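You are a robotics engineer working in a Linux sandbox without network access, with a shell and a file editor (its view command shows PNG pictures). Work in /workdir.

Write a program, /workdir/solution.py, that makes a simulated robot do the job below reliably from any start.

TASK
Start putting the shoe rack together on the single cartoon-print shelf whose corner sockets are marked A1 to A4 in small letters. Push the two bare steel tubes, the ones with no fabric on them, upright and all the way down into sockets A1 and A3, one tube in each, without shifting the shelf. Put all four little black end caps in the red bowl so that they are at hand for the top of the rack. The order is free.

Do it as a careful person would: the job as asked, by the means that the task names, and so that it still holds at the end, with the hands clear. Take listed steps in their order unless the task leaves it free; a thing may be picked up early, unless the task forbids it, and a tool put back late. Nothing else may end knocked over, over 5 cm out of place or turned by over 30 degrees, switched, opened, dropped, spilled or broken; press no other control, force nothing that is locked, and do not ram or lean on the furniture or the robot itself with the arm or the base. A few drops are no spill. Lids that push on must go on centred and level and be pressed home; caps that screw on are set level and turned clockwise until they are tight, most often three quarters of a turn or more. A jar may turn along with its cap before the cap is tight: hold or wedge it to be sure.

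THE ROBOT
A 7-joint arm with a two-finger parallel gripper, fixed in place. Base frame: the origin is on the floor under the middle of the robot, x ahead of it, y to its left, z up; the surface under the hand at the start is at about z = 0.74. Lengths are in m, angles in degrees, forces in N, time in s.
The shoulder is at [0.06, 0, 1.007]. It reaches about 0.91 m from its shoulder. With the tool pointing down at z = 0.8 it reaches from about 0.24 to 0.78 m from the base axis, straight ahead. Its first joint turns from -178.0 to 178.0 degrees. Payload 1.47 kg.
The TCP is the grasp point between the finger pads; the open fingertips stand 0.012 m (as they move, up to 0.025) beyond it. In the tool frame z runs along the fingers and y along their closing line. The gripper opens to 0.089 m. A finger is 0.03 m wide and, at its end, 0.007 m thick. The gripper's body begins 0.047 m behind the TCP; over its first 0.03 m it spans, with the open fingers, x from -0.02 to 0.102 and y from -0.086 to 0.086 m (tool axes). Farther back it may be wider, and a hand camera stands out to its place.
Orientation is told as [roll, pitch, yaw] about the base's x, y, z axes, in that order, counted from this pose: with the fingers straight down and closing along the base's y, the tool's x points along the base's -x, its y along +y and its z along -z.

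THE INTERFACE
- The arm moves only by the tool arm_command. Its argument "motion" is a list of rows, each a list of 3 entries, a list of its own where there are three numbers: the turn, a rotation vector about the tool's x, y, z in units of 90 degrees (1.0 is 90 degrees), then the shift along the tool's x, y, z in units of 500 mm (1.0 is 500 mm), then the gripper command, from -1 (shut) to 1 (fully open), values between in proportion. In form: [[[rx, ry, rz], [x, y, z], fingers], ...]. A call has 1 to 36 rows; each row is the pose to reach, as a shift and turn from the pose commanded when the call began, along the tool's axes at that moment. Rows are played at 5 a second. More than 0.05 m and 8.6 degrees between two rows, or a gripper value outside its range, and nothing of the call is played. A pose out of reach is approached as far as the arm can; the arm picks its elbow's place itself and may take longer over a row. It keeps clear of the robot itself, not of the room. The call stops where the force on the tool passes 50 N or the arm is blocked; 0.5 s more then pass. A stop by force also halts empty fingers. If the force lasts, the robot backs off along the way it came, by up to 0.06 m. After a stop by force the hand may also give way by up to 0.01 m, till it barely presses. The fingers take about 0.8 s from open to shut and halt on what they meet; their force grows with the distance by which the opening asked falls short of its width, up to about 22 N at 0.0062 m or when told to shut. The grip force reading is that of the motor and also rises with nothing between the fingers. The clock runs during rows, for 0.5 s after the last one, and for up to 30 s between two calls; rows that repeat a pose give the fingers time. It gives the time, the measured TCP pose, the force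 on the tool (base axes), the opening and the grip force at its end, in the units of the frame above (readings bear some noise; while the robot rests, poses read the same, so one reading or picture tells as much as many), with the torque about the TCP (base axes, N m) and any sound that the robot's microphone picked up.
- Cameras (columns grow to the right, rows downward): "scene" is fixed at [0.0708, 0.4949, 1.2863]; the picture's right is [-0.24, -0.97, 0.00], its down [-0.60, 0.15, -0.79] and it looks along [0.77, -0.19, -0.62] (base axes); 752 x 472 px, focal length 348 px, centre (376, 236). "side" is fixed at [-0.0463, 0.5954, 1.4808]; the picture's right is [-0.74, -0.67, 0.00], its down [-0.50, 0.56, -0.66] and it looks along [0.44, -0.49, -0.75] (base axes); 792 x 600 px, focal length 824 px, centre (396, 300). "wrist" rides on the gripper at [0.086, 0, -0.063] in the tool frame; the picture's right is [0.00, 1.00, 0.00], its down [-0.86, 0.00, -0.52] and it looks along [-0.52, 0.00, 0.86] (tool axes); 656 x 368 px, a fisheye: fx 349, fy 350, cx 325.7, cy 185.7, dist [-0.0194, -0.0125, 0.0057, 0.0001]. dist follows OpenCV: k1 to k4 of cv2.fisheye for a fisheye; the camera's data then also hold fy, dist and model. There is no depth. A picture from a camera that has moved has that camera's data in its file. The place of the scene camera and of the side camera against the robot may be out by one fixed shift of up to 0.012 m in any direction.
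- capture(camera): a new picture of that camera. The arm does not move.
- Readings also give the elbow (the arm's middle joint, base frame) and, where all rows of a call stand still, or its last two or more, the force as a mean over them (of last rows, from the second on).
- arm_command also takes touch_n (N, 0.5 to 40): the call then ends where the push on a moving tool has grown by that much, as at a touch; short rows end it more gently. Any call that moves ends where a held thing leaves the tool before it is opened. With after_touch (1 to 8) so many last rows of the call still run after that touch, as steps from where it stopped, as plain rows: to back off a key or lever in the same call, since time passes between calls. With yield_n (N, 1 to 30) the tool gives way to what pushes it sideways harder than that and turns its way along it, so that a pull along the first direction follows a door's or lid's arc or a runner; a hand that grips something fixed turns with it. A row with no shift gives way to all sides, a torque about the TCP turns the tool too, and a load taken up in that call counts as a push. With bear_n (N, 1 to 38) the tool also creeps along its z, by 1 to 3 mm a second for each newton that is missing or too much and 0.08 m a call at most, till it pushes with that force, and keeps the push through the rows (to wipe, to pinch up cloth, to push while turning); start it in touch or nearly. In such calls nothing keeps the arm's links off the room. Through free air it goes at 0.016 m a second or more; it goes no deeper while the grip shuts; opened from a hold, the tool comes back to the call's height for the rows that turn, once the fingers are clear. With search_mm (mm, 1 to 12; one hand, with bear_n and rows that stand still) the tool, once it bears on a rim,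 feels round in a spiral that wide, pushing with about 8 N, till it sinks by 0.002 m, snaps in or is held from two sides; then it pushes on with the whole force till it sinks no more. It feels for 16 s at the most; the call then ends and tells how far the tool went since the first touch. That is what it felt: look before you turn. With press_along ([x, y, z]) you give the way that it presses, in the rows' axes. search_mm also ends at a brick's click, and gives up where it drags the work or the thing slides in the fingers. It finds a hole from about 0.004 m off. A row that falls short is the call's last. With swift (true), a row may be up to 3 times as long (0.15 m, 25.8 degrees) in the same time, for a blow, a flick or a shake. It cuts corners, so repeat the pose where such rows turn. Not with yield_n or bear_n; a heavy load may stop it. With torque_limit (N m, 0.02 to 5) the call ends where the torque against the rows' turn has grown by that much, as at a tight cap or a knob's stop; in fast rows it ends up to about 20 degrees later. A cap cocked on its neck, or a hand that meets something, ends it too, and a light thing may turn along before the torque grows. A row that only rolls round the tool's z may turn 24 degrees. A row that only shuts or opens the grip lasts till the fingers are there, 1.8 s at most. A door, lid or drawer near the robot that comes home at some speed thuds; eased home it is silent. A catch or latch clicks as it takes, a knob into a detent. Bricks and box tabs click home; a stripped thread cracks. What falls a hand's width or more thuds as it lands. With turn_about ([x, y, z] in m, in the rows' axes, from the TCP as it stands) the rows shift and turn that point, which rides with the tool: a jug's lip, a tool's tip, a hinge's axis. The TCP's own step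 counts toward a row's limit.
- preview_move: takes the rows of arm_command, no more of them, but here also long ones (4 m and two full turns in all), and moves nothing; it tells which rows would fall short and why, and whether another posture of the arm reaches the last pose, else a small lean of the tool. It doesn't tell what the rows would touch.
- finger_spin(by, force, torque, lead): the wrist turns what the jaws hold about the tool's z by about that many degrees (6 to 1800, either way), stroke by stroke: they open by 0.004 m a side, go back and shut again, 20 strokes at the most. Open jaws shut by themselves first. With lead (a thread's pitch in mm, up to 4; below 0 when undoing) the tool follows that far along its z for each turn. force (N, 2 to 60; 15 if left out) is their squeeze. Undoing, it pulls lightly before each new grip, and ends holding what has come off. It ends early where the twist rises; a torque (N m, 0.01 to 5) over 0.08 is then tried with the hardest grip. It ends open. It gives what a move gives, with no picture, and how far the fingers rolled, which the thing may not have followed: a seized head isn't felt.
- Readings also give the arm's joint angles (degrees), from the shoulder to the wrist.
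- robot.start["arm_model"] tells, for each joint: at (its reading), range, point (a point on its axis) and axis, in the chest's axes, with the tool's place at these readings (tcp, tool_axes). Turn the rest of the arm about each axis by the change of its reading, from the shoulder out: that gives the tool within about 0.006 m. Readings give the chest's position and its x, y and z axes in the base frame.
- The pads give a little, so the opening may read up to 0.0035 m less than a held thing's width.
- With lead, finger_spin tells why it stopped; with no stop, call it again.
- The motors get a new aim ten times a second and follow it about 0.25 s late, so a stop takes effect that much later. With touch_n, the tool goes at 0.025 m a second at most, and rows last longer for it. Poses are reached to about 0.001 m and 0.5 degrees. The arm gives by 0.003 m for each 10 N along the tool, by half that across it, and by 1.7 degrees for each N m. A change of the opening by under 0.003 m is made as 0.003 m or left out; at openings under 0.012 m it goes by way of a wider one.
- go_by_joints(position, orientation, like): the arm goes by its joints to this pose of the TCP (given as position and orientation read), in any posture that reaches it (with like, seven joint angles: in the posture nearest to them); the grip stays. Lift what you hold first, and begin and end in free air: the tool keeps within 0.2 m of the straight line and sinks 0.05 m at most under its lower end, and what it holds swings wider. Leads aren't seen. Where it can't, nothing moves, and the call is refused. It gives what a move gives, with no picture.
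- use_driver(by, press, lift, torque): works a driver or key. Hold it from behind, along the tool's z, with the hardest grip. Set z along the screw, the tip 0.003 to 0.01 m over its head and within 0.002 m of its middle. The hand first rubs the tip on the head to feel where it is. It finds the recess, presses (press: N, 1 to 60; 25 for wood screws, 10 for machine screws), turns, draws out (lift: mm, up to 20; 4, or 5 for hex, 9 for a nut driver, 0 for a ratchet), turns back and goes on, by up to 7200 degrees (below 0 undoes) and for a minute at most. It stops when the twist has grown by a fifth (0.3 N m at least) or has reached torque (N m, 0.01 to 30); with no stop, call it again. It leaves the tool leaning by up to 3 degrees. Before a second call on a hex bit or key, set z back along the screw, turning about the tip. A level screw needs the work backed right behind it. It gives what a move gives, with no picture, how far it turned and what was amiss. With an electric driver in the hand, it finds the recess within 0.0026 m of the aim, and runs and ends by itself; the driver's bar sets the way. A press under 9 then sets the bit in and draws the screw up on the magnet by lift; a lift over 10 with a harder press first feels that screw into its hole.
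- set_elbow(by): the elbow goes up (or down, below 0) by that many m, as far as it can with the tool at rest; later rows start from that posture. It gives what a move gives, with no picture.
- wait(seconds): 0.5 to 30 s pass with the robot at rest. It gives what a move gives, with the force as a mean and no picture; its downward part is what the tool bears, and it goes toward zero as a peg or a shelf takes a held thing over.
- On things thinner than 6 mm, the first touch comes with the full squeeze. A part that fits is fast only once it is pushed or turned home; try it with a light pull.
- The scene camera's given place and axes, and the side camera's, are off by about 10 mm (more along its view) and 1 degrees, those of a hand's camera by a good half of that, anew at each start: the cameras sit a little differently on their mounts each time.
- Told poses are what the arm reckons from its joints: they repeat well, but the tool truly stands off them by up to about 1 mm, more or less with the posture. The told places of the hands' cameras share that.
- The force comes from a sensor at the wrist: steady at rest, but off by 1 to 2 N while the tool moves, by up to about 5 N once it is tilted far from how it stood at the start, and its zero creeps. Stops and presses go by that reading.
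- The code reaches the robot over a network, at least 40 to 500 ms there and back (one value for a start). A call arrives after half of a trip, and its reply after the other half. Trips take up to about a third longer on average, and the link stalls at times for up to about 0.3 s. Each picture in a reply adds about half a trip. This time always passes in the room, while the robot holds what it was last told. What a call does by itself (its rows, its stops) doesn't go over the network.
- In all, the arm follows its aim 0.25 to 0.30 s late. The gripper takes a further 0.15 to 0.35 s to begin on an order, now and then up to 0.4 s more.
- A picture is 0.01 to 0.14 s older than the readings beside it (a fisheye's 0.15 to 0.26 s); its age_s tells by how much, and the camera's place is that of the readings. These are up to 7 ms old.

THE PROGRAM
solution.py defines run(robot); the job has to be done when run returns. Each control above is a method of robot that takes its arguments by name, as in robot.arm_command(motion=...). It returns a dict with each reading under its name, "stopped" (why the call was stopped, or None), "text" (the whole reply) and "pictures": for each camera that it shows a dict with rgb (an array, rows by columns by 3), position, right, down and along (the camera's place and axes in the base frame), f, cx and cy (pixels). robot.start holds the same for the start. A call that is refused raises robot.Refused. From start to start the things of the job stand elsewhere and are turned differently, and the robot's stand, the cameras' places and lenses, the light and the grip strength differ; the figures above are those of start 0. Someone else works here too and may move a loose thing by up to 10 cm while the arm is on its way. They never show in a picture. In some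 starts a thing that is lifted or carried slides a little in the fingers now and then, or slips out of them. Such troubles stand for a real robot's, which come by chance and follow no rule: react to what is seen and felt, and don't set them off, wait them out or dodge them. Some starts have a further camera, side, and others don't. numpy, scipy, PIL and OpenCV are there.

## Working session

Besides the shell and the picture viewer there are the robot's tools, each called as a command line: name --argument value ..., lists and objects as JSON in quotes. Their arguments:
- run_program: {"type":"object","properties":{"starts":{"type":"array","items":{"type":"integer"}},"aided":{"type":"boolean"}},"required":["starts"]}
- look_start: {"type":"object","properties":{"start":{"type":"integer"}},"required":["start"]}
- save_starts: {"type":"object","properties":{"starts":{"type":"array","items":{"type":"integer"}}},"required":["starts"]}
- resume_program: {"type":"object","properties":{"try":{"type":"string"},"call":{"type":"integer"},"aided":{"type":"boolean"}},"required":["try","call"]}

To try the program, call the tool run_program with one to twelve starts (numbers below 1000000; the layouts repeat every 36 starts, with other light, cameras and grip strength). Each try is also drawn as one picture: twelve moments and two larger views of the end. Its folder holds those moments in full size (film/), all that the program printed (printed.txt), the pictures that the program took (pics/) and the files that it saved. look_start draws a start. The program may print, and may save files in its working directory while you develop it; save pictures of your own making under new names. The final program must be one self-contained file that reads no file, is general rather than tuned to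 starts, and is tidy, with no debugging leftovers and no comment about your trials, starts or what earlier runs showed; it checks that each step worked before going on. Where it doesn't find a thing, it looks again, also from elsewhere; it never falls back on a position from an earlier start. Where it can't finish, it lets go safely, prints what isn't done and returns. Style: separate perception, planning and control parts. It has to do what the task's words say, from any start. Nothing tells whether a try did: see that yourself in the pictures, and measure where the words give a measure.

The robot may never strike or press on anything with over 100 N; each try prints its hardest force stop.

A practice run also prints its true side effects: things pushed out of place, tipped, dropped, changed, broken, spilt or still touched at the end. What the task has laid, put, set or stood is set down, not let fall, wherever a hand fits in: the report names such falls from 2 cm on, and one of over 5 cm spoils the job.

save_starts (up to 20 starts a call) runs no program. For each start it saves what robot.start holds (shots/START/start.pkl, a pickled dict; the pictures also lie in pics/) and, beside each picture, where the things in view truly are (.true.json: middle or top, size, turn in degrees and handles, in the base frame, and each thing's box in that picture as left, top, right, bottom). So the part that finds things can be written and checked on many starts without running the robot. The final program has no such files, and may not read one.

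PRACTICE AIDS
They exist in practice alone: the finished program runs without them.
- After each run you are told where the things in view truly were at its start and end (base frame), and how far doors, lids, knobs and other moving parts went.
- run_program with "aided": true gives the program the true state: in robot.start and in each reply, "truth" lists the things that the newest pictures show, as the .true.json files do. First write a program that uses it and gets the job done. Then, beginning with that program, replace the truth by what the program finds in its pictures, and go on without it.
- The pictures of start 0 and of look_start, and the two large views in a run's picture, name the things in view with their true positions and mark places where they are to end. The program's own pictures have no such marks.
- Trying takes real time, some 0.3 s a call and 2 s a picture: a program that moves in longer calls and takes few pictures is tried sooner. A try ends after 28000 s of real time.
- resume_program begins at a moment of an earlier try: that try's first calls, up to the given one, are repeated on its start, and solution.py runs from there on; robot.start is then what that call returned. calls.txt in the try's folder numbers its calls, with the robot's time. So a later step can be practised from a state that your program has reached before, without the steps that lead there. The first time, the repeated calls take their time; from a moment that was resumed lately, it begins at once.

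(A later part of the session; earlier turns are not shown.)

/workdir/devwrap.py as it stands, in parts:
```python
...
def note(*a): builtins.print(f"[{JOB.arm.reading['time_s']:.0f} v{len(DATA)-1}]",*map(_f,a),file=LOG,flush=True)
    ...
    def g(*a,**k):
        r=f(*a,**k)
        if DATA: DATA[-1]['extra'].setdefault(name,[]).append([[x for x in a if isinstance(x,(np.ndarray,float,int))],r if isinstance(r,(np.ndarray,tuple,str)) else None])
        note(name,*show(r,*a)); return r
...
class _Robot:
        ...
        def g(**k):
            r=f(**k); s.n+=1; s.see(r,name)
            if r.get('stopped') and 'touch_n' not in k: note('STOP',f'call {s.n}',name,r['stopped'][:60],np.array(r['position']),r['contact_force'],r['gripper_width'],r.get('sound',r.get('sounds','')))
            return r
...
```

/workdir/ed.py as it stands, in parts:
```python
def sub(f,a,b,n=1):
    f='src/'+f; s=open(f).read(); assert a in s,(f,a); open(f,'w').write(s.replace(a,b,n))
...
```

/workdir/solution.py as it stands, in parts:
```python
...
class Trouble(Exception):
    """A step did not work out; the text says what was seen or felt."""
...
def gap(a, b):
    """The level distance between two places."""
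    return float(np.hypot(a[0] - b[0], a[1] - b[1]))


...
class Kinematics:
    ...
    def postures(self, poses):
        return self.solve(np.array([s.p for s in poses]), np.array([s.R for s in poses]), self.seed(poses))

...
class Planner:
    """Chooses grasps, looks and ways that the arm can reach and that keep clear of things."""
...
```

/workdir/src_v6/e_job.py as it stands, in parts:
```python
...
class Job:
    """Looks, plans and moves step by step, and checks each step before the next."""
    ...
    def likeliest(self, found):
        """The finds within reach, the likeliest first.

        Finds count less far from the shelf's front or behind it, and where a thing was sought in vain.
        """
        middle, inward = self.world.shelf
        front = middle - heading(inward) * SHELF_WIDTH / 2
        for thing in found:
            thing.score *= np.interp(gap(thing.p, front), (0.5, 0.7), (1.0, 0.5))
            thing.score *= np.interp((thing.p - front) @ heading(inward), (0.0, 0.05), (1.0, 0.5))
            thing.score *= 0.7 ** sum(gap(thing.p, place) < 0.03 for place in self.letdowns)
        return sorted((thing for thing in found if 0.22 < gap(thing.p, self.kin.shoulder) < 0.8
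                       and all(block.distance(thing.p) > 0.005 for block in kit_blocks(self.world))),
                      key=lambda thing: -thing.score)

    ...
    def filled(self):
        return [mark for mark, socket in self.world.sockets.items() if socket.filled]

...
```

run_program --starts '[24,25,26,27,28,29,30,31,32,33,34,35]'

```text
start 24: the program ran to its end; ended at 509 s after 289 calls; force stops 0; side effects: none; picture: runs/042_start24/film.png
truly, at the start (base frame, m): short steel tube middle [0.309, 0.158, 0.745], turned 96.0 degrees; socket marked A1 top [0.62, -0.016, 0.76], turned 5.0 degrees; short steel tube middle [0.527, 0.092, 0.745], turned -89.0 degrees; socket marked A3 top [0.583, 0.406, 0.76], turned 5.0 degrees; end cap middle [0.434, 0.213, 0.748], turned -174.0 degrees; plastic bowl middle [0.437, -0.027, 0.764], turned -93.0 degrees; end cap middle [0.353, 0.263, 0.748], turned 127.0 degrees; end cap middle [0.387, 0.346, 0.748], turned 171.0 degrees; end cap middle [0.309, 0.323, 0.748], turned 27.0 degrees
truly, at the end (base frame, m): short steel tube middle [0.619, -0.016, 0.842], turned 7.0 degrees; socket marked A1 top [0.619, -0.016, 0.76], turned 5.0 degrees; short steel tube middle [0.581, 0.406, 0.842], turned 44.0 degrees; socket marked A3 top [0.581, 0.406, 0.76], turned 5.0 degrees; end cap middle [0.422, -0.013, 0.752], turned 176.0 degrees; plastic bowl middle [0.437, -0.027, 0.764], turned -93.0 degrees; end cap middle [0.452, -0.014, 0.752], turned 87.0 degrees; end cap middle [0.452, -0.041, 0.752], turned 121.0 degrees; end cap middle [0.423, -0.041, 0.752], turned -23.0 degrees; A-marked shoe rack shelf middle [0.713, 0.205, 0.759], turned 5.0 degrees; B-marked shoe rack shelf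 middle [0.886, -0.165, 0.835], turned -82.0 degrees; C-marked shoe rack shelf middle [0.884, -0.15, 0.797], turned -82.0 degrees; D-marked shoe rack shelf middle [0.886, -0.165, 0.759], turned -82.0 degrees
Done: the tubes stand in A1 and A3 and the caps are in the bowl.

start 25: the program ran to its end; ended at 603 s after 354 calls; force stops 0; side effects: none; picture: runs/042_start25/film.png
truly, at the start (base frame, m): short steel tube middle [0.327, 0.179, 0.745], turned 85.0 degrees; socket marked A1 top [0.67, 0.034, 0.76], turned 5.0 degrees; short steel tube middle [0.523, 0.167, 0.745], turned -171.0 degrees; socket marked A3 top [0.633, 0.456, 0.76], turned 5.0 degrees; end cap middle [0.571, 0.338, 0.748], turned -144.0 degrees; plastic bowl middle [0.482, -0.022, 0.764], turned 31.0 degrees; end cap middle [0.462, 0.363, 0.748], turned -130.0 degrees; end cap middle [0.554, 0.454, 0.748], turned -94.0 degrees; end cap middle [0.429, 0.488, 0.748], turned 162.0 degrees
truly, at the end (base frame, m): short steel tube middle [0.667, 0.036, 0.842], turned 175.0 degrees; socket marked A1 top [0.666, 0.036, 0.76], turned 5.0 degrees; short steel tube middle [0.628, 0.458, 0.842], turned 48.0 degrees; socket marked A3 top [0.628, 0.458, 0.76], turned 5.0 degrees; end cap middle [0.498, -0.038, 0.752], turned 133.0 degrees; plastic bowl middle [0.482, -0.022, 0.764], turned 31.0 degrees; end cap middle [0.466, -0.039, 0.752], turned 179.0 degrees; end cap middle [0.498, -0.01, 0.752], turned -145.0 degrees; end cap middle [0.469, -0.011, 0.752], turned 102.0 degrees; A-marked shoe rack shelf middle [0.761, 0.257, 0.759], turned 5.0 degrees; B-marked shoe rack shelf middle [0.936, -0.115, 0.835], turned -82.0 degrees; C-marked shoe rack shelf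 middle [0.934, -0.1, 0.797], turned -82.0 degrees; D-marked shoe rack shelf middle [0.936, -0.115, 0.759], turned -82.0 degrees
Looking again, as the cap has moved.
Done: the tubes stand in A1 and A3 and the caps are in the bowl.

start 26: the program ran to its end; ended at 445 s after 295 calls; force stops 0; side effects: none; picture: runs/042_start26/film.png
truly, at the start (base frame, m): short steel tube middle [0.281, 0.266, 0.745], turned -77.0 degrees; socket marked A1 top [0.62, 0.034, 0.76], turned 5.0 degrees; short steel tube middle [0.508, 0.151, 0.745], turned -87.0 degrees; socket marked A3 top [0.583, 0.456, 0.76], turned 5.0 degrees; end cap middle [0.447, 0.274, 0.748], turned -28.0 degrees; plastic bowl middle [0.46, -0.069, 0.764], turned 61.0 degrees; end cap middle [0.401, 0.338, 0.748], turned -173.0 degrees; end cap middle [0.427, 0.386, 0.748], turned 125.0 degrees; end cap middle [0.342, 0.458, 0.748], turned -107.0 degrees
truly, at the end (base frame, m): short steel tube middle [0.619, 0.036, 0.842], turned -163.0 degrees; socket marked A1 top [0.619, 0.036, 0.76], turned 5.0 degrees; short steel tube middle [0.582, 0.457, 0.842], turned -131.0 degrees; socket marked A3 top [0.582, 0.457, 0.76], turned 5.0 degrees; end cap middle [0.445, -0.056, 0.752], turned -48.0 degrees; plastic bowl middle [0.46, -0.069, 0.764], turned 61.0 degrees; end cap middle [0.474, -0.057, 0.752], turned 137.0 degrees; end cap middle [0.445, -0.084, 0.752], turned 75.0 degrees; end cap middle [0.474, -0.083, 0.752], turned -177.0 degrees; empty fabric panel middle [0.7, -0.408, 0.744], its own corners [[0.595, -0.32, 0.74], [0.566, -0.43, 0.741], [0.805, -0.49, 0.74], [0.834, -0.381, 0.74]], 100% lying open; B-marked shoe rack shelf middle [0.886, -0.115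, 0.835], turned -82.0 degrees; C-marked shoe rack shelf middle [0.884, -0.1, 0.797], turned -82.0 degrees; D-marked shoe rack shelf middle [0.886, -0.115, 0.759], turned -82.0 degrees
Done: the tubes stand in A1 and A3 and the caps are in the bowl.

start 27: the program ran to its end; ended at 560 s after 346 calls; force stops 0; side effects: none; picture: runs/042_start27/film.png
truly, at the start (base frame, m): short steel tube middle [0.487, 0.076, 0.745], turned 95.0 degrees; socket marked A1 top [0.57, -0.016, 0.76], turned 5.0 degrees; short steel tube middle [0.38, 0.227, 0.745], turned -98.0 degrees; socket marked A3 top [0.533, 0.406, 0.76], turned 5.0 degrees; end cap middle [0.483, 0.345, 0.748], turned 176.0 degrees; plastic bowl middle [0.359, -0.084, 0.764], turned -61.0 degrees; end cap middle [0.336, 0.294, 0.748], turned 83.0 degrees; end cap middle [0.372, 0.449, 0.748], turned 3.0 degrees; end cap middle [0.298, 0.443, 0.748], turned -140.0 degrees; A-marked shoe rack shelf middle [0.665, 0.205, 0.759], turned 5.0 degrees
truly, at the end (base frame, m): short steel tube middle [0.569, -0.014, 0.842], turned -165.0 degrees; socket marked A1 top [0.568, -0.015, 0.76], turned 5.0 degrees; short steel tube middle [0.533, 0.407, 0.842], turned -131.0 degrees; socket marked A3 top [0.533, 0.407, 0.76], turned 5.0 degrees; end cap middle [0.372, -0.07, 0.752], turned 126.0 degrees; plastic bowl middle [0.359, -0.084, 0.764], turned -61.0 degrees; end cap middle [0.341, -0.071, 0.752], turned 11.0 degrees; end cap middle [0.373, -0.097, 0.752], turned -67.0 degrees; end cap middle [0.343, -0.098, 0.752], turned 150.0 degrees; empty fabric panel middle [0.65, -0.458, 0.744], its own corners [[0.545, -0.37, 0.74], [0.516, -0.48, 0.741], [0.755, -0.54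, 0.74], [0.784, -0.431, 0.74]], 100% lying open
Looking again, as the cap has moved.
Done: the tubes stand in A1 and A3 and the caps are in the bowl.

start 28: the program ran to its end; ended at 3206 s after 1796 calls; force stops 0; side effects: none; picture: runs/042_start28/film.png
truly, at the start (base frame, m): short steel tube middle [0.426, 0.282, 0.745], turned -98.0 degrees; socket marked A1 top [0.57, 0.084, 0.76], turned 5.0 degrees; short steel tube middle [0.234, 0.062, 0.745], turned -85.0 degrees; socket marked A3 top [0.533, 0.506, 0.76], turned 5.0 degrees; end cap middle [0.371, 0.322, 0.748], turned -121.0 degrees; plastic bowl middle [0.453, -0.032, 0.764], turned 39.0 degrees; end cap middle [0.353, 0.381, 0.748], turned -16.0 degrees; end cap middle [0.39, 0.502, 0.748], turned -131.0 degrees; end cap middle [0.252, 0.475, 0.748], turned 8.0 degrees
truly, at the end (base frame, m): short steel tube middle [0.572, 0.084, 0.842], turned -169.0 degrees; socket marked A1 top [0.571, 0.084, 0.76], turned 5.0 degrees; short steel tube middle [0.234, 0.062, 0.745], turned -85.0 degrees; socket marked A3 top [0.533, 0.505, 0.76], turned 5.0 degrees; end cap middle [0.47, -0.018, 0.752], turned -165.0 degrees; plastic bowl middle [0.453, -0.032, 0.764], turned 39.0 degrees; end cap middle [0.438, -0.02, 0.752], turned -55.0 degrees; end cap middle [0.438, -0.046, 0.752], turned 169.0 degrees; end cap middle [0.468, -0.047, 0.752], turned -62.0 degrees; empty fabric panel middle [0.65, -0.358, 0.744], its own corners [[0.545, -0.27, 0.74], [0.516, -0.38, 0.741], [0.755, -0.44, 0.74], [0.784, -0.331, 0.74]], 100% lying open; B-marked shoe rack shelf middle [0.836, -0.065, 0.835], turned -82.0 degrees; C-marked shoe rack shelf middle [0.834, -0.05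, 0.797], turned -82.0 degrees; D-marked shoe rack shelf middle [0.836, -0.065, 0.759], turned -82.0 degrees
Looking again, as the cap has moved.
Looking again, as socket A3 has no tube.
Looking again, as socket A3 has no tube.
Looking again, as socket A3 has no tube.
Looking again, as the fingers shut to 0.0000 m.
Looking again, as the tube has moved.
Looking again, as socket A3 has no tube.
Looking again, as socket A3 has no tube.
Looking again, as the tube has moved.
Looking again, as socket A3 has no tube.
Looking again, as socket A3 has no tube.
Looking again, as socket A3 has no tube.
Looking again, as socket A3 has no tube.
Looking again, as the fingers shut to 0.0000 m.
Looking again, as the fingers shut to 0.0000 m.
Looking again, as there is no room for the fingers at the tube.
Looking again, as socket A3 has no tube.
Looking again, as the fingers shut to 0.0000 m.
Looking again, as there is no room for the fingers at the tube.
Looking again, as socket A3 has no tube.
Not done: socket A3 has no tube.

start 29: the program ran to its end; ended at 569 s after 362 calls; force stops 0; side effects: none; picture: runs/042_start29/film.png
truly, at the start (base frame, m): short steel tube middle [0.535, 0.399, 0.745], turned 75.0 degrees; socket marked A1 top [0.62, -0.016, 0.76], turned 5.0 degrees; short steel tube middle [0.309, 0.108, 0.745], turned 132.0 degrees; socket marked A3 top [0.583, 0.406, 0.76], turned 5.0 degrees; end cap middle [0.487, 0.284, 0.748], turned -156.0 degrees; plastic bowl middle [0.393, -0.123, 0.764], turned 48.0 degrees; end cap middle [0.37, 0.3, 0.748], turned -90.0 degrees; end cap middle [0.403, 0.325, 0.748], turned -121.0 degrees; end cap middle [0.295, 0.412, 0.748], turned 87.0 degrees; A-marked shoe rack shelf middle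 [0.715, 0.205, 0.759], turned 5.0 degrees
truly, at the end (base frame, m): short steel tube middle [0.619, -0.014, 0.842], turned -153.0 degrees; socket marked A1 top [0.619, -0.014, 0.76], turned 5.0 degrees; short steel tube middle [0.581, 0.408, 0.842], turned -126.0 degrees; socket marked A3 top [0.581, 0.407, 0.76], turned 5.0 degrees; end cap middle [0.38, -0.136, 0.752], turned 152.0 degrees; plastic bowl middle [0.393, -0.123, 0.764], turned 48.0 degrees; end cap middle [0.409, -0.136, 0.752], turned -180.0 degrees; end cap middle [0.409, -0.108, 0.752], turned 180.0 degrees; end cap middle [0.378, -0.108, 0.752], turned 7.0 degrees; empty fabric panel middle [0.7, -0.458, 0.744], its own corners [[0.595, -0.37, 0.74], [0.566, -0.48, 0.741], [0.805, -0.54, 0.74], [0.834, -0.43, 0.74]], 100% lying open
Looking again, as the cap has moved.
Done: the tubes stand in A1 and A3 and the caps are in the bowl.

start 30: the program ran to its end; ended at 456 s after 287 calls; force stops 0; side effects: none; picture: runs/042_start30/film.png
truly, at the start (base frame, m): short steel tube middle [0.295, 0.263, 0.745], turned -4.0 degrees; socket marked A1 top [0.57, 0.034, 0.76], turned 5.0 degrees; short steel tube middle [0.378, 0.139, 0.745], turned -158.0 degrees; socket marked A3 top [0.533, 0.456, 0.76], turned 5.0 degrees; end cap middle [0.479, 0.34, 0.748], turned -144.0 degrees; plastic bowl middle [0.414, -0.038, 0.764], turned 80.0 degrees; end cap middle [0.333, 0.324, 0.748], turned 172.0 degrees; end cap middle [0.449, 0.485, 0.748], turned 28.0 degrees; end cap middle [0.296, 0.385, 0.748], turned 66.0 degrees
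truly, at the end (base frame, m): short steel tube middle [0.569, 0.036, 0.842], turned -157.0 degrees; socket marked A1 top [0.569, 0.035, 0.76], turned 5.0 degrees; short steel tube middle [0.533, 0.457, 0.842], turned 51.0 degrees; socket marked A3 top [0.532, 0.457, 0.76], turned 5.0 degrees; end cap middle [0.4, -0.053, 0.752], turned 167.0 degrees; plastic bowl middle [0.414, -0.038, 0.764], turned 80.0 degrees; end cap middle [0.429, -0.052, 0.752], turned 122.0 degrees; end cap middle [0.4, -0.024, 0.752], turned -22.0 degrees; end cap middle [0.429, -0.025, 0.752], turned 6.0 degrees; A-marked shoe rack shelf middle [0.664, 0.256, 0.759], turned 5.0 degrees; B-marked shoe rack shelf middle [0.836, -0.115, 0.835], turned -82.0 degrees; C-marked shoe rack shelf middle [0.834, -0.1, 0.797], turned -82.0 degrees; D-marked shoe rack shelf middle [0.836, -0.115, 0.759], turned -82.0 degrees
Done: the tubes stand in A1 and A3 and the caps are in the bowl.

start 31: the program ran to its end; ended at 484 s after 291 calls; force stops 0; side effects: none; picture: runs/042_start31/film.png
truly, at the start (base frame, m): short steel tube middle [0.525, 0.492, 0.745], turned -100.0 degrees; socket marked A1 top [0.62, 0.084, 0.76], turned 5.0 degrees; short steel tube middle [0.507, 0.232, 0.745], turned 60.0 degrees; socket marked A3 top [0.583, 0.506, 0.76], turned 5.0 degrees; end cap middle [0.426, 0.322, 0.748], turned -164.0 degrees; plastic bowl middle [0.417, -0.04, 0.764], turned 19.0 degrees; end cap middle [0.349, 0.324, 0.748], turned -68.0 degrees; end cap middle [0.425, 0.433, 0.748], turned 179.0 degrees; end cap middle [0.285, 0.479, 0.748], turned -102.0 degrees; A-marked shoe rack shelf middle [0.715, 0.305, 0.759], turned 5.0 degrees
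truly, at the end (base frame, m): short steel tube middle [0.618, 0.085, 0.842], turned 20.0 degrees; socket marked A1 top [0.618, 0.085, 0.76], turned 5.0 degrees; short steel tube middle [0.582, 0.506, 0.842], turned 77.0 degrees; socket marked A3 top [0.582, 0.506, 0.76], turned 5.0 degrees; end cap middle [0.432, -0.056, 0.752], turned 136.0 degrees; plastic bowl middle [0.417, -0.04, 0.764], turned 19.0 degrees; end cap middle [0.403, -0.056, 0.752], turned -128.0 degrees; end cap middle [0.432, -0.028, 0.752], turned 119.0 degrees; end cap middle [0.403, -0.026, 0.752], turned -173.0 degrees; empty fabric panel middle [0.7, -0.358, 0.744], its own corners [[0.595, -0.27, 0.74], [0.566, -0.38, 0.741], [0.805, -0.44, 0.74], [0.834, -0.33, 0.74]], 100% lying open; B-marked shoe rack shelf middle [0.886, -0.065, 0.835], turned -82.0 degrees; C-marked shoe rack shelf middle [0.884, -0.05, 0.797], turned -82.0 degrees
Done: the tubes stand in A1 and A3 and the caps are in the bowl.

start 32: the program ran to its end; ended at 430 s after 297 calls; force stops 0; side effects: none; picture: runs/042_start32/film.png
truly, at the start (base frame, m): short steel tube middle [0.223, 0.182, 0.745], turned 87.0 degrees; socket marked A1 top [0.57, 0.034, 0.76], turned 5.0 degrees; short steel tube middle [0.33, 0.232, 0.745], turned -173.0 degrees; socket marked A3 top [0.533, 0.456, 0.76], turned 5.0 degrees; end cap middle [0.413, 0.311, 0.748], turned 14.0 degrees; plastic bowl middle [0.347, 0.022, 0.764], turned 119.0 degrees; end cap middle [0.273, 0.327, 0.748], turned -23.0 degrees; end cap middle [0.374, 0.43, 0.748], turned -150.0 degrees; end cap middle [0.281, 0.373, 0.748], turned 96.0 degrees
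truly, at the end (base frame, m): short steel tube middle [0.569, 0.036, 0.842], turned 26.0 degrees; socket marked A1 top [0.569, 0.036, 0.76], turned 5.0 degrees; short steel tube middle [0.532, 0.457, 0.842], turned -123.0 degrees; socket marked A3 top [0.532, 0.457, 0.76], turned 5.0 degrees; end cap middle [0.362, 0.01, 0.752], turned -86.0 degrees; plastic bowl middle [0.347, 0.022, 0.764], turned 119.0 degrees; end cap middle [0.332, 0.037, 0.752], turned -73.0 degrees; end cap middle [0.361, 0.037, 0.752], turned 161.0 degrees; end cap middle [0.333, 0.008, 0.752], turned 46.0 degrees; A-marked shoe rack shelf middle [0.664, 0.256, 0.759], turned 5.0 degrees
Done: the tubes stand in A1 and A3 and the caps are in the bowl.

start 33: the program ran to its end; ended at 495 s after 311 calls; force stops 0; side effects: none; picture: runs/042_start33/film.png
truly, at the start (base frame, m): short steel tube middle [0.338, 0.215, 0.745], turned -87.0 degrees; socket marked A1 top [0.62, -0.016, 0.76], turned 5.0 degrees; short steel tube middle [0.462, 0.251, 0.745], turned -2.0 degrees; socket marked A3 top [0.583, 0.406, 0.76], turned 5.0 degrees; end cap middle [0.476, 0.346, 0.748], turned -151.0 degrees; plastic bowl middle [0.394, -0.109, 0.764], turned 136.0 degrees; end cap middle [0.327, 0.34, 0.748], turned 30.0 degrees; end cap middle [0.496, 0.409, 0.748], turned -134.0 degrees; end cap middle [0.324, 0.38, 0.748], turned -118.0 degrees; A-marked shoe rack shelf middle [0.715, 0.205, 0.759], turned 5.0 degrees
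truly, at the end (base frame, m): short steel tube middle [0.621, -0.017, 0.842], turned 18.0 degrees; socket marked A1 top [0.621, -0.017, 0.76], turned 5.0 degrees; short steel tube middle [0.584, 0.404, 0.842], turned 6.0 degrees; socket marked A3 top [0.583, 0.404, 0.76], turned 5.0 degrees; end cap middle [0.408, -0.096, 0.752], turned 159.0 degrees; plastic bowl middle [0.394, -0.109, 0.764], turned 136.0 degrees; end cap middle [0.379, -0.095, 0.752], turned 30.0 degrees; end cap middle [0.38, -0.124, 0.752], turned 166.0 degrees; end cap middle [0.409, -0.123, 0.752], turned 172.0 degrees; A-marked shoe rack shelf middle [0.716, 0.204, 0.759], turned 5.0 degrees
Done: the tubes stand in A1 and A3 and the caps are in the bowl.

start 34: the program ran to its end; ended at 440 s after 296 calls; force stops 0; side effects: none; picture: runs/042_start34/film.png
truly, at the start (base frame, m): short steel tube middle [0.576, 0.296, 0.745], turned -97.0 degrees; socket marked A1 top [0.67, -0.016, 0.76], turned 5.0 degrees; short steel tube middle [0.414, 0.127, 0.745], turned 92.0 degrees; socket marked A3 top [0.633, 0.406, 0.76], turned 5.0 degrees; end cap middle [0.506, 0.26, 0.748], turned 143.0 degrees; plastic bowl middle [0.508, -0.165, 0.764], turned 149.0 degrees; end cap middle [0.349, 0.277, 0.748], turned -104.0 degrees; end cap middle [0.464, 0.355, 0.748], turned 169.0 degrees; end cap middle [0.37, 0.358, 0.748], turned -93.0 degrees
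truly, at the end (base frame, m): short steel tube middle [0.671, -0.018, 0.842], turned 171.0 degrees; socket marked A1 top [0.67, -0.018, 0.76], turned 5.0 degrees; short steel tube middle [0.633, 0.403, 0.842], turned 29.0 degrees; socket marked A3 top [0.633, 0.403, 0.76], turned 5.0 degrees; end cap middle [0.494, -0.151, 0.752], turned 83.0 degrees; plastic bowl middle [0.508, -0.165, 0.764], turned 149.0 degrees; end cap middle [0.523, -0.152, 0.752], turned -164.0 degrees; end cap middle [0.494, -0.18, 0.752], turned 109.0 degrees; end cap middle [0.523, -0.179, 0.752], turned -165.0 degrees; empty fabric panel middle [0.75, -0.458, 0.744], its own corners [[0.645, -0.37, 0.74], [0.616, -0.48, 0.741], [0.855, -0.54, 0.74], [0.884, -0.431, 0.74]], 100% lying open; B-marked shoe rack shelf middle [0.936, -0.165, 0.835], turned -82.0 degrees; C-marked shoe rack shelf middle [0.934, -0.15, 0.797], turned -82.0 degrees; D-marked shoe rack shelf middle [0.936, -0.165, 0.759], turned -82.0 degrees
Done: the tubes stand in A1 and A3 and the caps are in the bowl.

start 35: the program ran to its end; ended at 470 s after 298 calls; force stops 0; side effects: none; picture: runs/042_start35/film.png
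truly, at the start (base frame, m): short steel tube middle [0.34, 0.417, 0.745], turned 7.0 degrees; socket marked A1 top [0.62, 0.034, 0.76], turned 5.0 degrees; short steel tube middle [0.451, 0.305, 0.745], turned -112.0 degrees; socket marked A3 top [0.583, 0.456, 0.76], turned 5.0 degrees; end cap middle [0.482, 0.444, 0.748], turned 150.0 degrees; plastic bowl middle [0.47, 0.042, 0.764], turned -27.0 degrees; end cap middle [0.349, 0.318, 0.748], turned 167.0 degrees; end cap middle [0.422, 0.532, 0.748], turned -131.0 degrees; end cap middle [0.342, 0.516, 0.748], turned -53.0 degrees
truly, at the end (base frame, m): short steel tube middle [0.621, 0.032, 0.842], turned -164.0 degrees; socket marked A1 top [0.621, 0.032, 0.76], turned 5.0 degrees; short steel tube middle [0.582, 0.453, 0.842], turned 79.0 degrees; socket marked A3 top [0.582, 0.453, 0.76], turned 5.0 degrees; end cap middle [0.456, 0.028, 0.752], turned 109.0 degrees; plastic bowl middle [0.47, 0.042, 0.764], turned -27.0 degrees; end cap middle [0.485, 0.028, 0.752], turned 67.0 degrees; end cap middle [0.484, 0.056, 0.752], turned 179.0 degrees; end cap middle [0.455, 0.056, 0.752], turned -113.0 degrees; A-marked shoe rack shelf middle [0.715, 0.253, 0.759], turned 5.0 degrees; C-marked shoe rack shelf middle [0.884, -0.1, 0.797], turned -82.0 degrees; B-marked shoe rack shelf middle [0.886, -0.115, 0.835], turned -82.0 degrees
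Done: the tubes stand in A1 and A3 and the caps are in the bowl.
```

View /workdir/runs/042_start28/film.png

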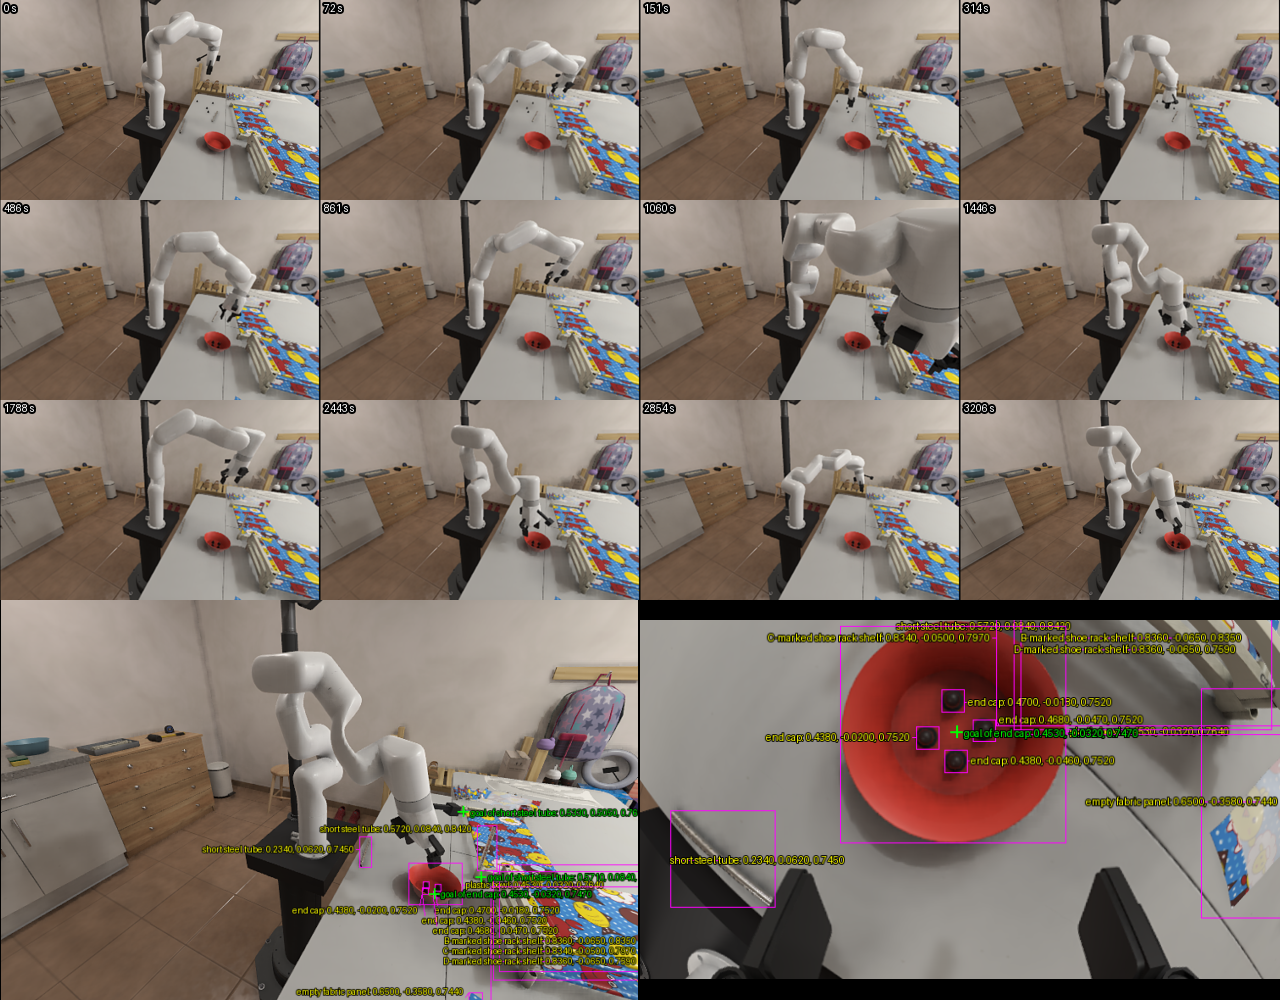

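```bash
cd /workdir; ls runs/042_start28 runs/042_start28/pics | head -30
```

```text
runs/042_start28:
calls.txt
film
film.png
pics
printed.txt
solution.py

runs/042_start28/pics:
000_scene.json
000_scene.png
000_side.json
000_side.png
000_wrist.json
000_wrist.png
006_wrist.json
006_wrist.png
011_wrist.json
011_wrist.png
016_wrist.json
016_wrist.png
021_wrist.json
021_wrist.png
025_wrist.json
025_wrist.png
034_wrist.json
034_wrist.png
039_wrist.json
039_wrist.png
044_wrist.json
```

```bash
cd /workdir; python3 - <<'E'
from ed import *
sub('e_job.py','0.22 < gap(thing.p, self.kin.shoulder) < 0.8','0.14 < gap(thing.p, self.kin.shoulder) < 0.8')
E
cat > scen_only.py <<'E'

Job.MAX_TROUBLES=3
Job.likely_caps=lambda self:[] 
Job.peek_round_bowl=lambda self:[]
_step=Job.step
def _s(self):
    if len(self.filled())==2 and all(s.home for s in self.world.sockets.values()): return True
    if not self.world.tubes: raise Trouble('no tubes')
    return _step(self)
Job.step=_s
_tg=Planner.tube_grasps
def _g(self,tube):
    f=_tg(self,tube); note('GRASPS',len(f),[(round(float(c),1),round(float(g.yaw)),o) for c,g,o in f[:3]],np.degrees(self.kin.postures([f[0][1]])[0][0]).round().tolist() if f else ''); return f
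Planner.tube_grasps=_g
E
./mk.sh; cat scen_only.py >> solution.py
```

```text
(no output)
```

run_program --starts '[64,100]' --aided true

```text
start 64: the program ran to its end; ended at 358 s after 178 calls; force stops 0; side effects: none; picture: runs/043_start64/film.png
truly, at the start (base frame, m): short steel tube middle [0.426, 0.282, 0.745], turned -98.0 degrees; socket marked A1 top [0.57, 0.084, 0.76], turned 5.0 degrees; short steel tube middle [0.234, 0.062, 0.745], turned -85.0 degrees; socket marked A3 top [0.533, 0.506, 0.76], turned 5.0 degrees; end cap middle [0.371, 0.322, 0.748], turned -121.0 degrees; plastic bowl middle [0.453, -0.032, 0.764], turned 39.0 degrees; end cap middle [0.353, 0.381, 0.748], turned -16.0 degrees; end cap middle [0.39, 0.502, 0.748], turned -131.0 degrees; end cap middle [0.252, 0.475, 0.748], turned 8.0 degrees; A-marked shoe rack shelf middle [0.665, 0.305, 0.759], turned 5.0 degrees; B-marked shoe rack shelf middle [0.836, -0.065, 0.835], turned -82.0 degrees; C-marked shoe rack shelf middle [0.834, -0.05, 0.797], turned -82.0 degrees; D-marked shoe rack shelf middle [0.836, -0.065, 0.759], turned -82.0 degrees
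truly, at the end (base frame, m): short steel tube middle [0.567, 0.085, 0.842], turned -165.0 degrees; socket marked A1 top [0.567, 0.085, 0.76], turned 5.0 degrees; short steel tube middle [0.53, 0.506, 0.842], turned -100.0 degrees; socket marked A3 top [0.53, 0.506, 0.76], turned 5.0 degrees; end cap middle [0.371, 0.322, 0.748], turned -121.0 degrees; plastic bowl middle [0.453, -0.032, 0.764], turned 39.0 degrees; end cap middle [0.353, 0.381, 0.748], turned -16.0 degrees; end cap middle [0.39, 0.502, 0.748], turned -131.0 degrees; end cap middle [0.252, 0.475, 0.748], turned 8.0 degrees; A-marked shoe rack shelf middle [0.662, 0.305, 0.759], turned 5.0 degrees; B-marked shoe rack shelf middle [0.836, -0.065, 0.835], turned -82.0 degrees; C-marked shoe rack shelf middle [0.834, -0.05, 0.797], turned -82.0 degrees; D-marked shoe rack shelf middle [0.836, -0.065, 0.759], turned -82.0 degrees
Done: the tubes stand in A1 and A3 and the caps are in the bowl.

start 100: the program ran to its end; ended at 275 s after 175 calls; force stops 0; side effects: none; picture: runs/043_start100/film.png
truly, at the start (base frame, m): short steel tube middle [0.426, 0.282, 0.745], turned -98.0 degrees; socket marked A1 top [0.57, 0.084, 0.76], turned 5.0 degrees; short steel tube middle [0.234, 0.062, 0.745], turned -85.0 degrees; socket marked A3 top [0.533, 0.506, 0.76], turned 5.0 degrees; end cap middle [0.371, 0.322, 0.748], turned -121.0 degrees; plastic bowl middle [0.453, -0.032, 0.764], turned 39.0 degrees; end cap middle [0.353, 0.381, 0.748], turned -16.0 degrees; end cap middle [0.39, 0.502, 0.748], turned -131.0 degrees; end cap middle [0.252, 0.475, 0.748], turned 8.0 degrees
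truly, at the end (base frame, m): short steel tube middle [0.568, 0.086, 0.842], turned -157.0 degrees; socket marked A1 top [0.568, 0.086, 0.76], turned 5.0 degrees; short steel tube middle [0.533, 0.508, 0.842], turned -94.0 degrees; socket marked A3 top [0.533, 0.507, 0.76], turned 5.0 degrees; end cap middle [0.371, 0.322, 0.748], turned -121.0 degrees; plastic bowl middle [0.453, -0.032, 0.764], turned 39.0 degrees; end cap middle [0.353, 0.381, 0.748], turned -16.0 degrees; end cap middle [0.39, 0.502, 0.748], turned -131.0 degrees; end cap middle [0.252, 0.475, 0.748], turned 8.0 degrees; A-marked shoe rack shelf middle [0.664, 0.306, 0.759], turned 5.0 degrees; B-marked shoe rack shelf middle [0.836, -0.065, 0.835], turned -82.0 degrees; C-marked shoe rack shelf middle [0.834, -0.05, 0.797], turned -82.0 degrees; D-marked shoe rack shelf middle [0.836, -0.065, 0.759], turned -82.0 degrees
Done: the tubes stand in A1 and A3 and the caps are in the bowl.
```

```bash
cd /workdir; for r in runs/043_start*; do echo == $r; grep -E "likeliest|locate_tube|GRASPS|PRINT|STOP|PUSH" $r/log.txt | cut -c1-190; done
```

```text
== runs/043_start100
[68 v11] likeliest [(0.98, [349, 382]), (0.97, [369, 324]), (0.97, [249, 476]), (0.97, [387, 502]), (0.31, [207, -64]), (0.31, [203, 240])]
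[68 v11] likeliest [(0.98, [349, 382]), (0.97, [369, 324]), (0.97, [249, 476]), (0.97, [387, 502]), (0.31, [207, -64]), (0.31, [203, 240])]
[68 v11] likeliest [(0.76, [421, 284]), (0.59, [243, 56]), (0.41, [497, 448]), (0.41, [483, 674]), (0.38, [499, 260]), (0.38, [495, 508])]
[100 v12] locate_tube 0.5171 [ 4.3 -0.9  0. ] -2.5000 err [-0.3  0.7]
[100 v12] locate_tube 0.5509 [ 3.9 -1.3  0. ] -3.0000 err [-0.7  0.3]
[106 v13] locate_tube 0.2345 [-9.7 23.6  0. ] 1.5000 err [-0.3 17.2]
[106 v13] locate_tube 0.4711 [-9.3  6.3  0. ] 2.5000 err [ 0.1 -0.1]
[106 v13] GRASPS 30 [(0.1, 441, 0.032), (0.6, 441, 0.032), (0.6, 441, 0.032)] [54.0, 47.0, -5.0, 85.0, -18.0, 87.0, 155.0]
[114 v14] locate_tube 0.5944 [ 0.5 -1.2  0. ] 0.0000 err [-0.2 -0.9]
[117 v15] locate_tube 0.5236 [-0.1 -0.4  0. ] 0.0000 err [-0.2 -1.3]
[162 v21] PUSH True depth 17.8 pitch -46.2000
[190 v21] GRASPS 30 [(1.3, 456, 0.032), (1.7, 456, 0.032), (1.8, 456, 0.032)] [56.0, 2.0, -2.0, 160.0, -33.0, 59.0, 166.0]
[198 v22] locate_tube 0.6329 [-0.7 -0.5  0. ] 0.0000 err [-0.6 -0.5]
[202 v23] locate_tube 0.5880 [ 0.  -0.4  0. ] 0.0000 err [-0.5 -0.9]
[248 v29] PUSH True depth 17.5 pitch -46.7000
[275 v29] PRINT Done: the tubes stand in A1 and A3 and the caps are in the bowl.
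== runs/043_start64
[94 v11] likeliest [(0.99, [384, 500]), (0.99, [246, 474]), (0.98, [348, 380]), (0.98, [366, 322]), (0.31, [200, 266]), (0.31, [268, 680])]
[94 v11] likeliest [(0.99, [384, 500]), (0.99, [246, 474]), (0.98, [348, 380]), (0.98, [366, 322]), (0.31, [200, 266]), (0.31, [268, 680])]
[94 v11] likeliest [(0.81, [420, 286]), (0.61, [240, 62]), (0.43, [496, 448]), (0.38, [496, 548]), (0.38, [464, 28]), (0.37, [498, 162])]
[128 v12] locate_tube 0.5902 [ 7.1 -4.4  0. ] 0.0000 err [0.6 0. ]
[128 v12] locate_tube 0.6143 [ 7.2 -3.6  0. ] 0.0000 err [0.7 0.8]
[133 v13] locate_tube None
[133 v13] locate_tube 0.5125 [-4.6 -2.9  0. ] 0.0000 err [ 0.9 -2.5]
[133 v13] GRASPS 30 [(0.1, 441, 0.032), (0.6, 441, 0.032), (0.6, 441, 0.032)] [54.0, 48.0, -5.0, 85.0, -18.0, 87.0, 155.0]
[143 v14] locate_tube 0.5747 [-0.3 -1.8  0. ] 0.0000 err [ 0.5 -1. ]
[148 v15] locate_tube 0.5206 [-2.1 -0.1  0. ] 0.0000 err [-1.7 -1.1]
[210 v21] PUSH True depth 18.0 pitch -46.4000
[245 v21] GRASPS 30 [(1.3, 456, 0.032), (1.7, 456, 0.032), (1.8, 456, 0.032)] [56.0, 2.0, -2.0, 160.0, -34.0, 59.0, 166.0]
[255 v22] locate_tube 0.5256 [-0.7  0.2  0. ] 0.0000 err [ 0.2 -2.3]
[260 v23] locate_tube 0.5428 [-0.8  0.9  0. ] 0.0000 err [-0.6 -1.4]
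[328 v29] PUSH True depth 18.4 pitch -46.7000
[357 v29] PRINT Done: the tubes stand in A1 and A3 and the caps are in the bowl.
```

```bash
cd /workdir && ./mk.sh final && wc solution.py && grep -n "0\.14" src/e_job.py && diff -r src src_v6
```

```text
 1576  8760 75303 solution.py
129:        return sorted((thing for thing in found if 0.14 < gap(thing.p, self.kin.shoulder) < 0.8
diff -r src/e_job.py src_v6/e_job.py
129c129
<         return sorted((thing for thing in found if 0.14 < gap(thing.p, self.kin.shoulder) < 0.8
---
>         return sorted((thing for thing in found if 0.22 < gap(thing.p, self.kin.shoulder) < 0.8
```

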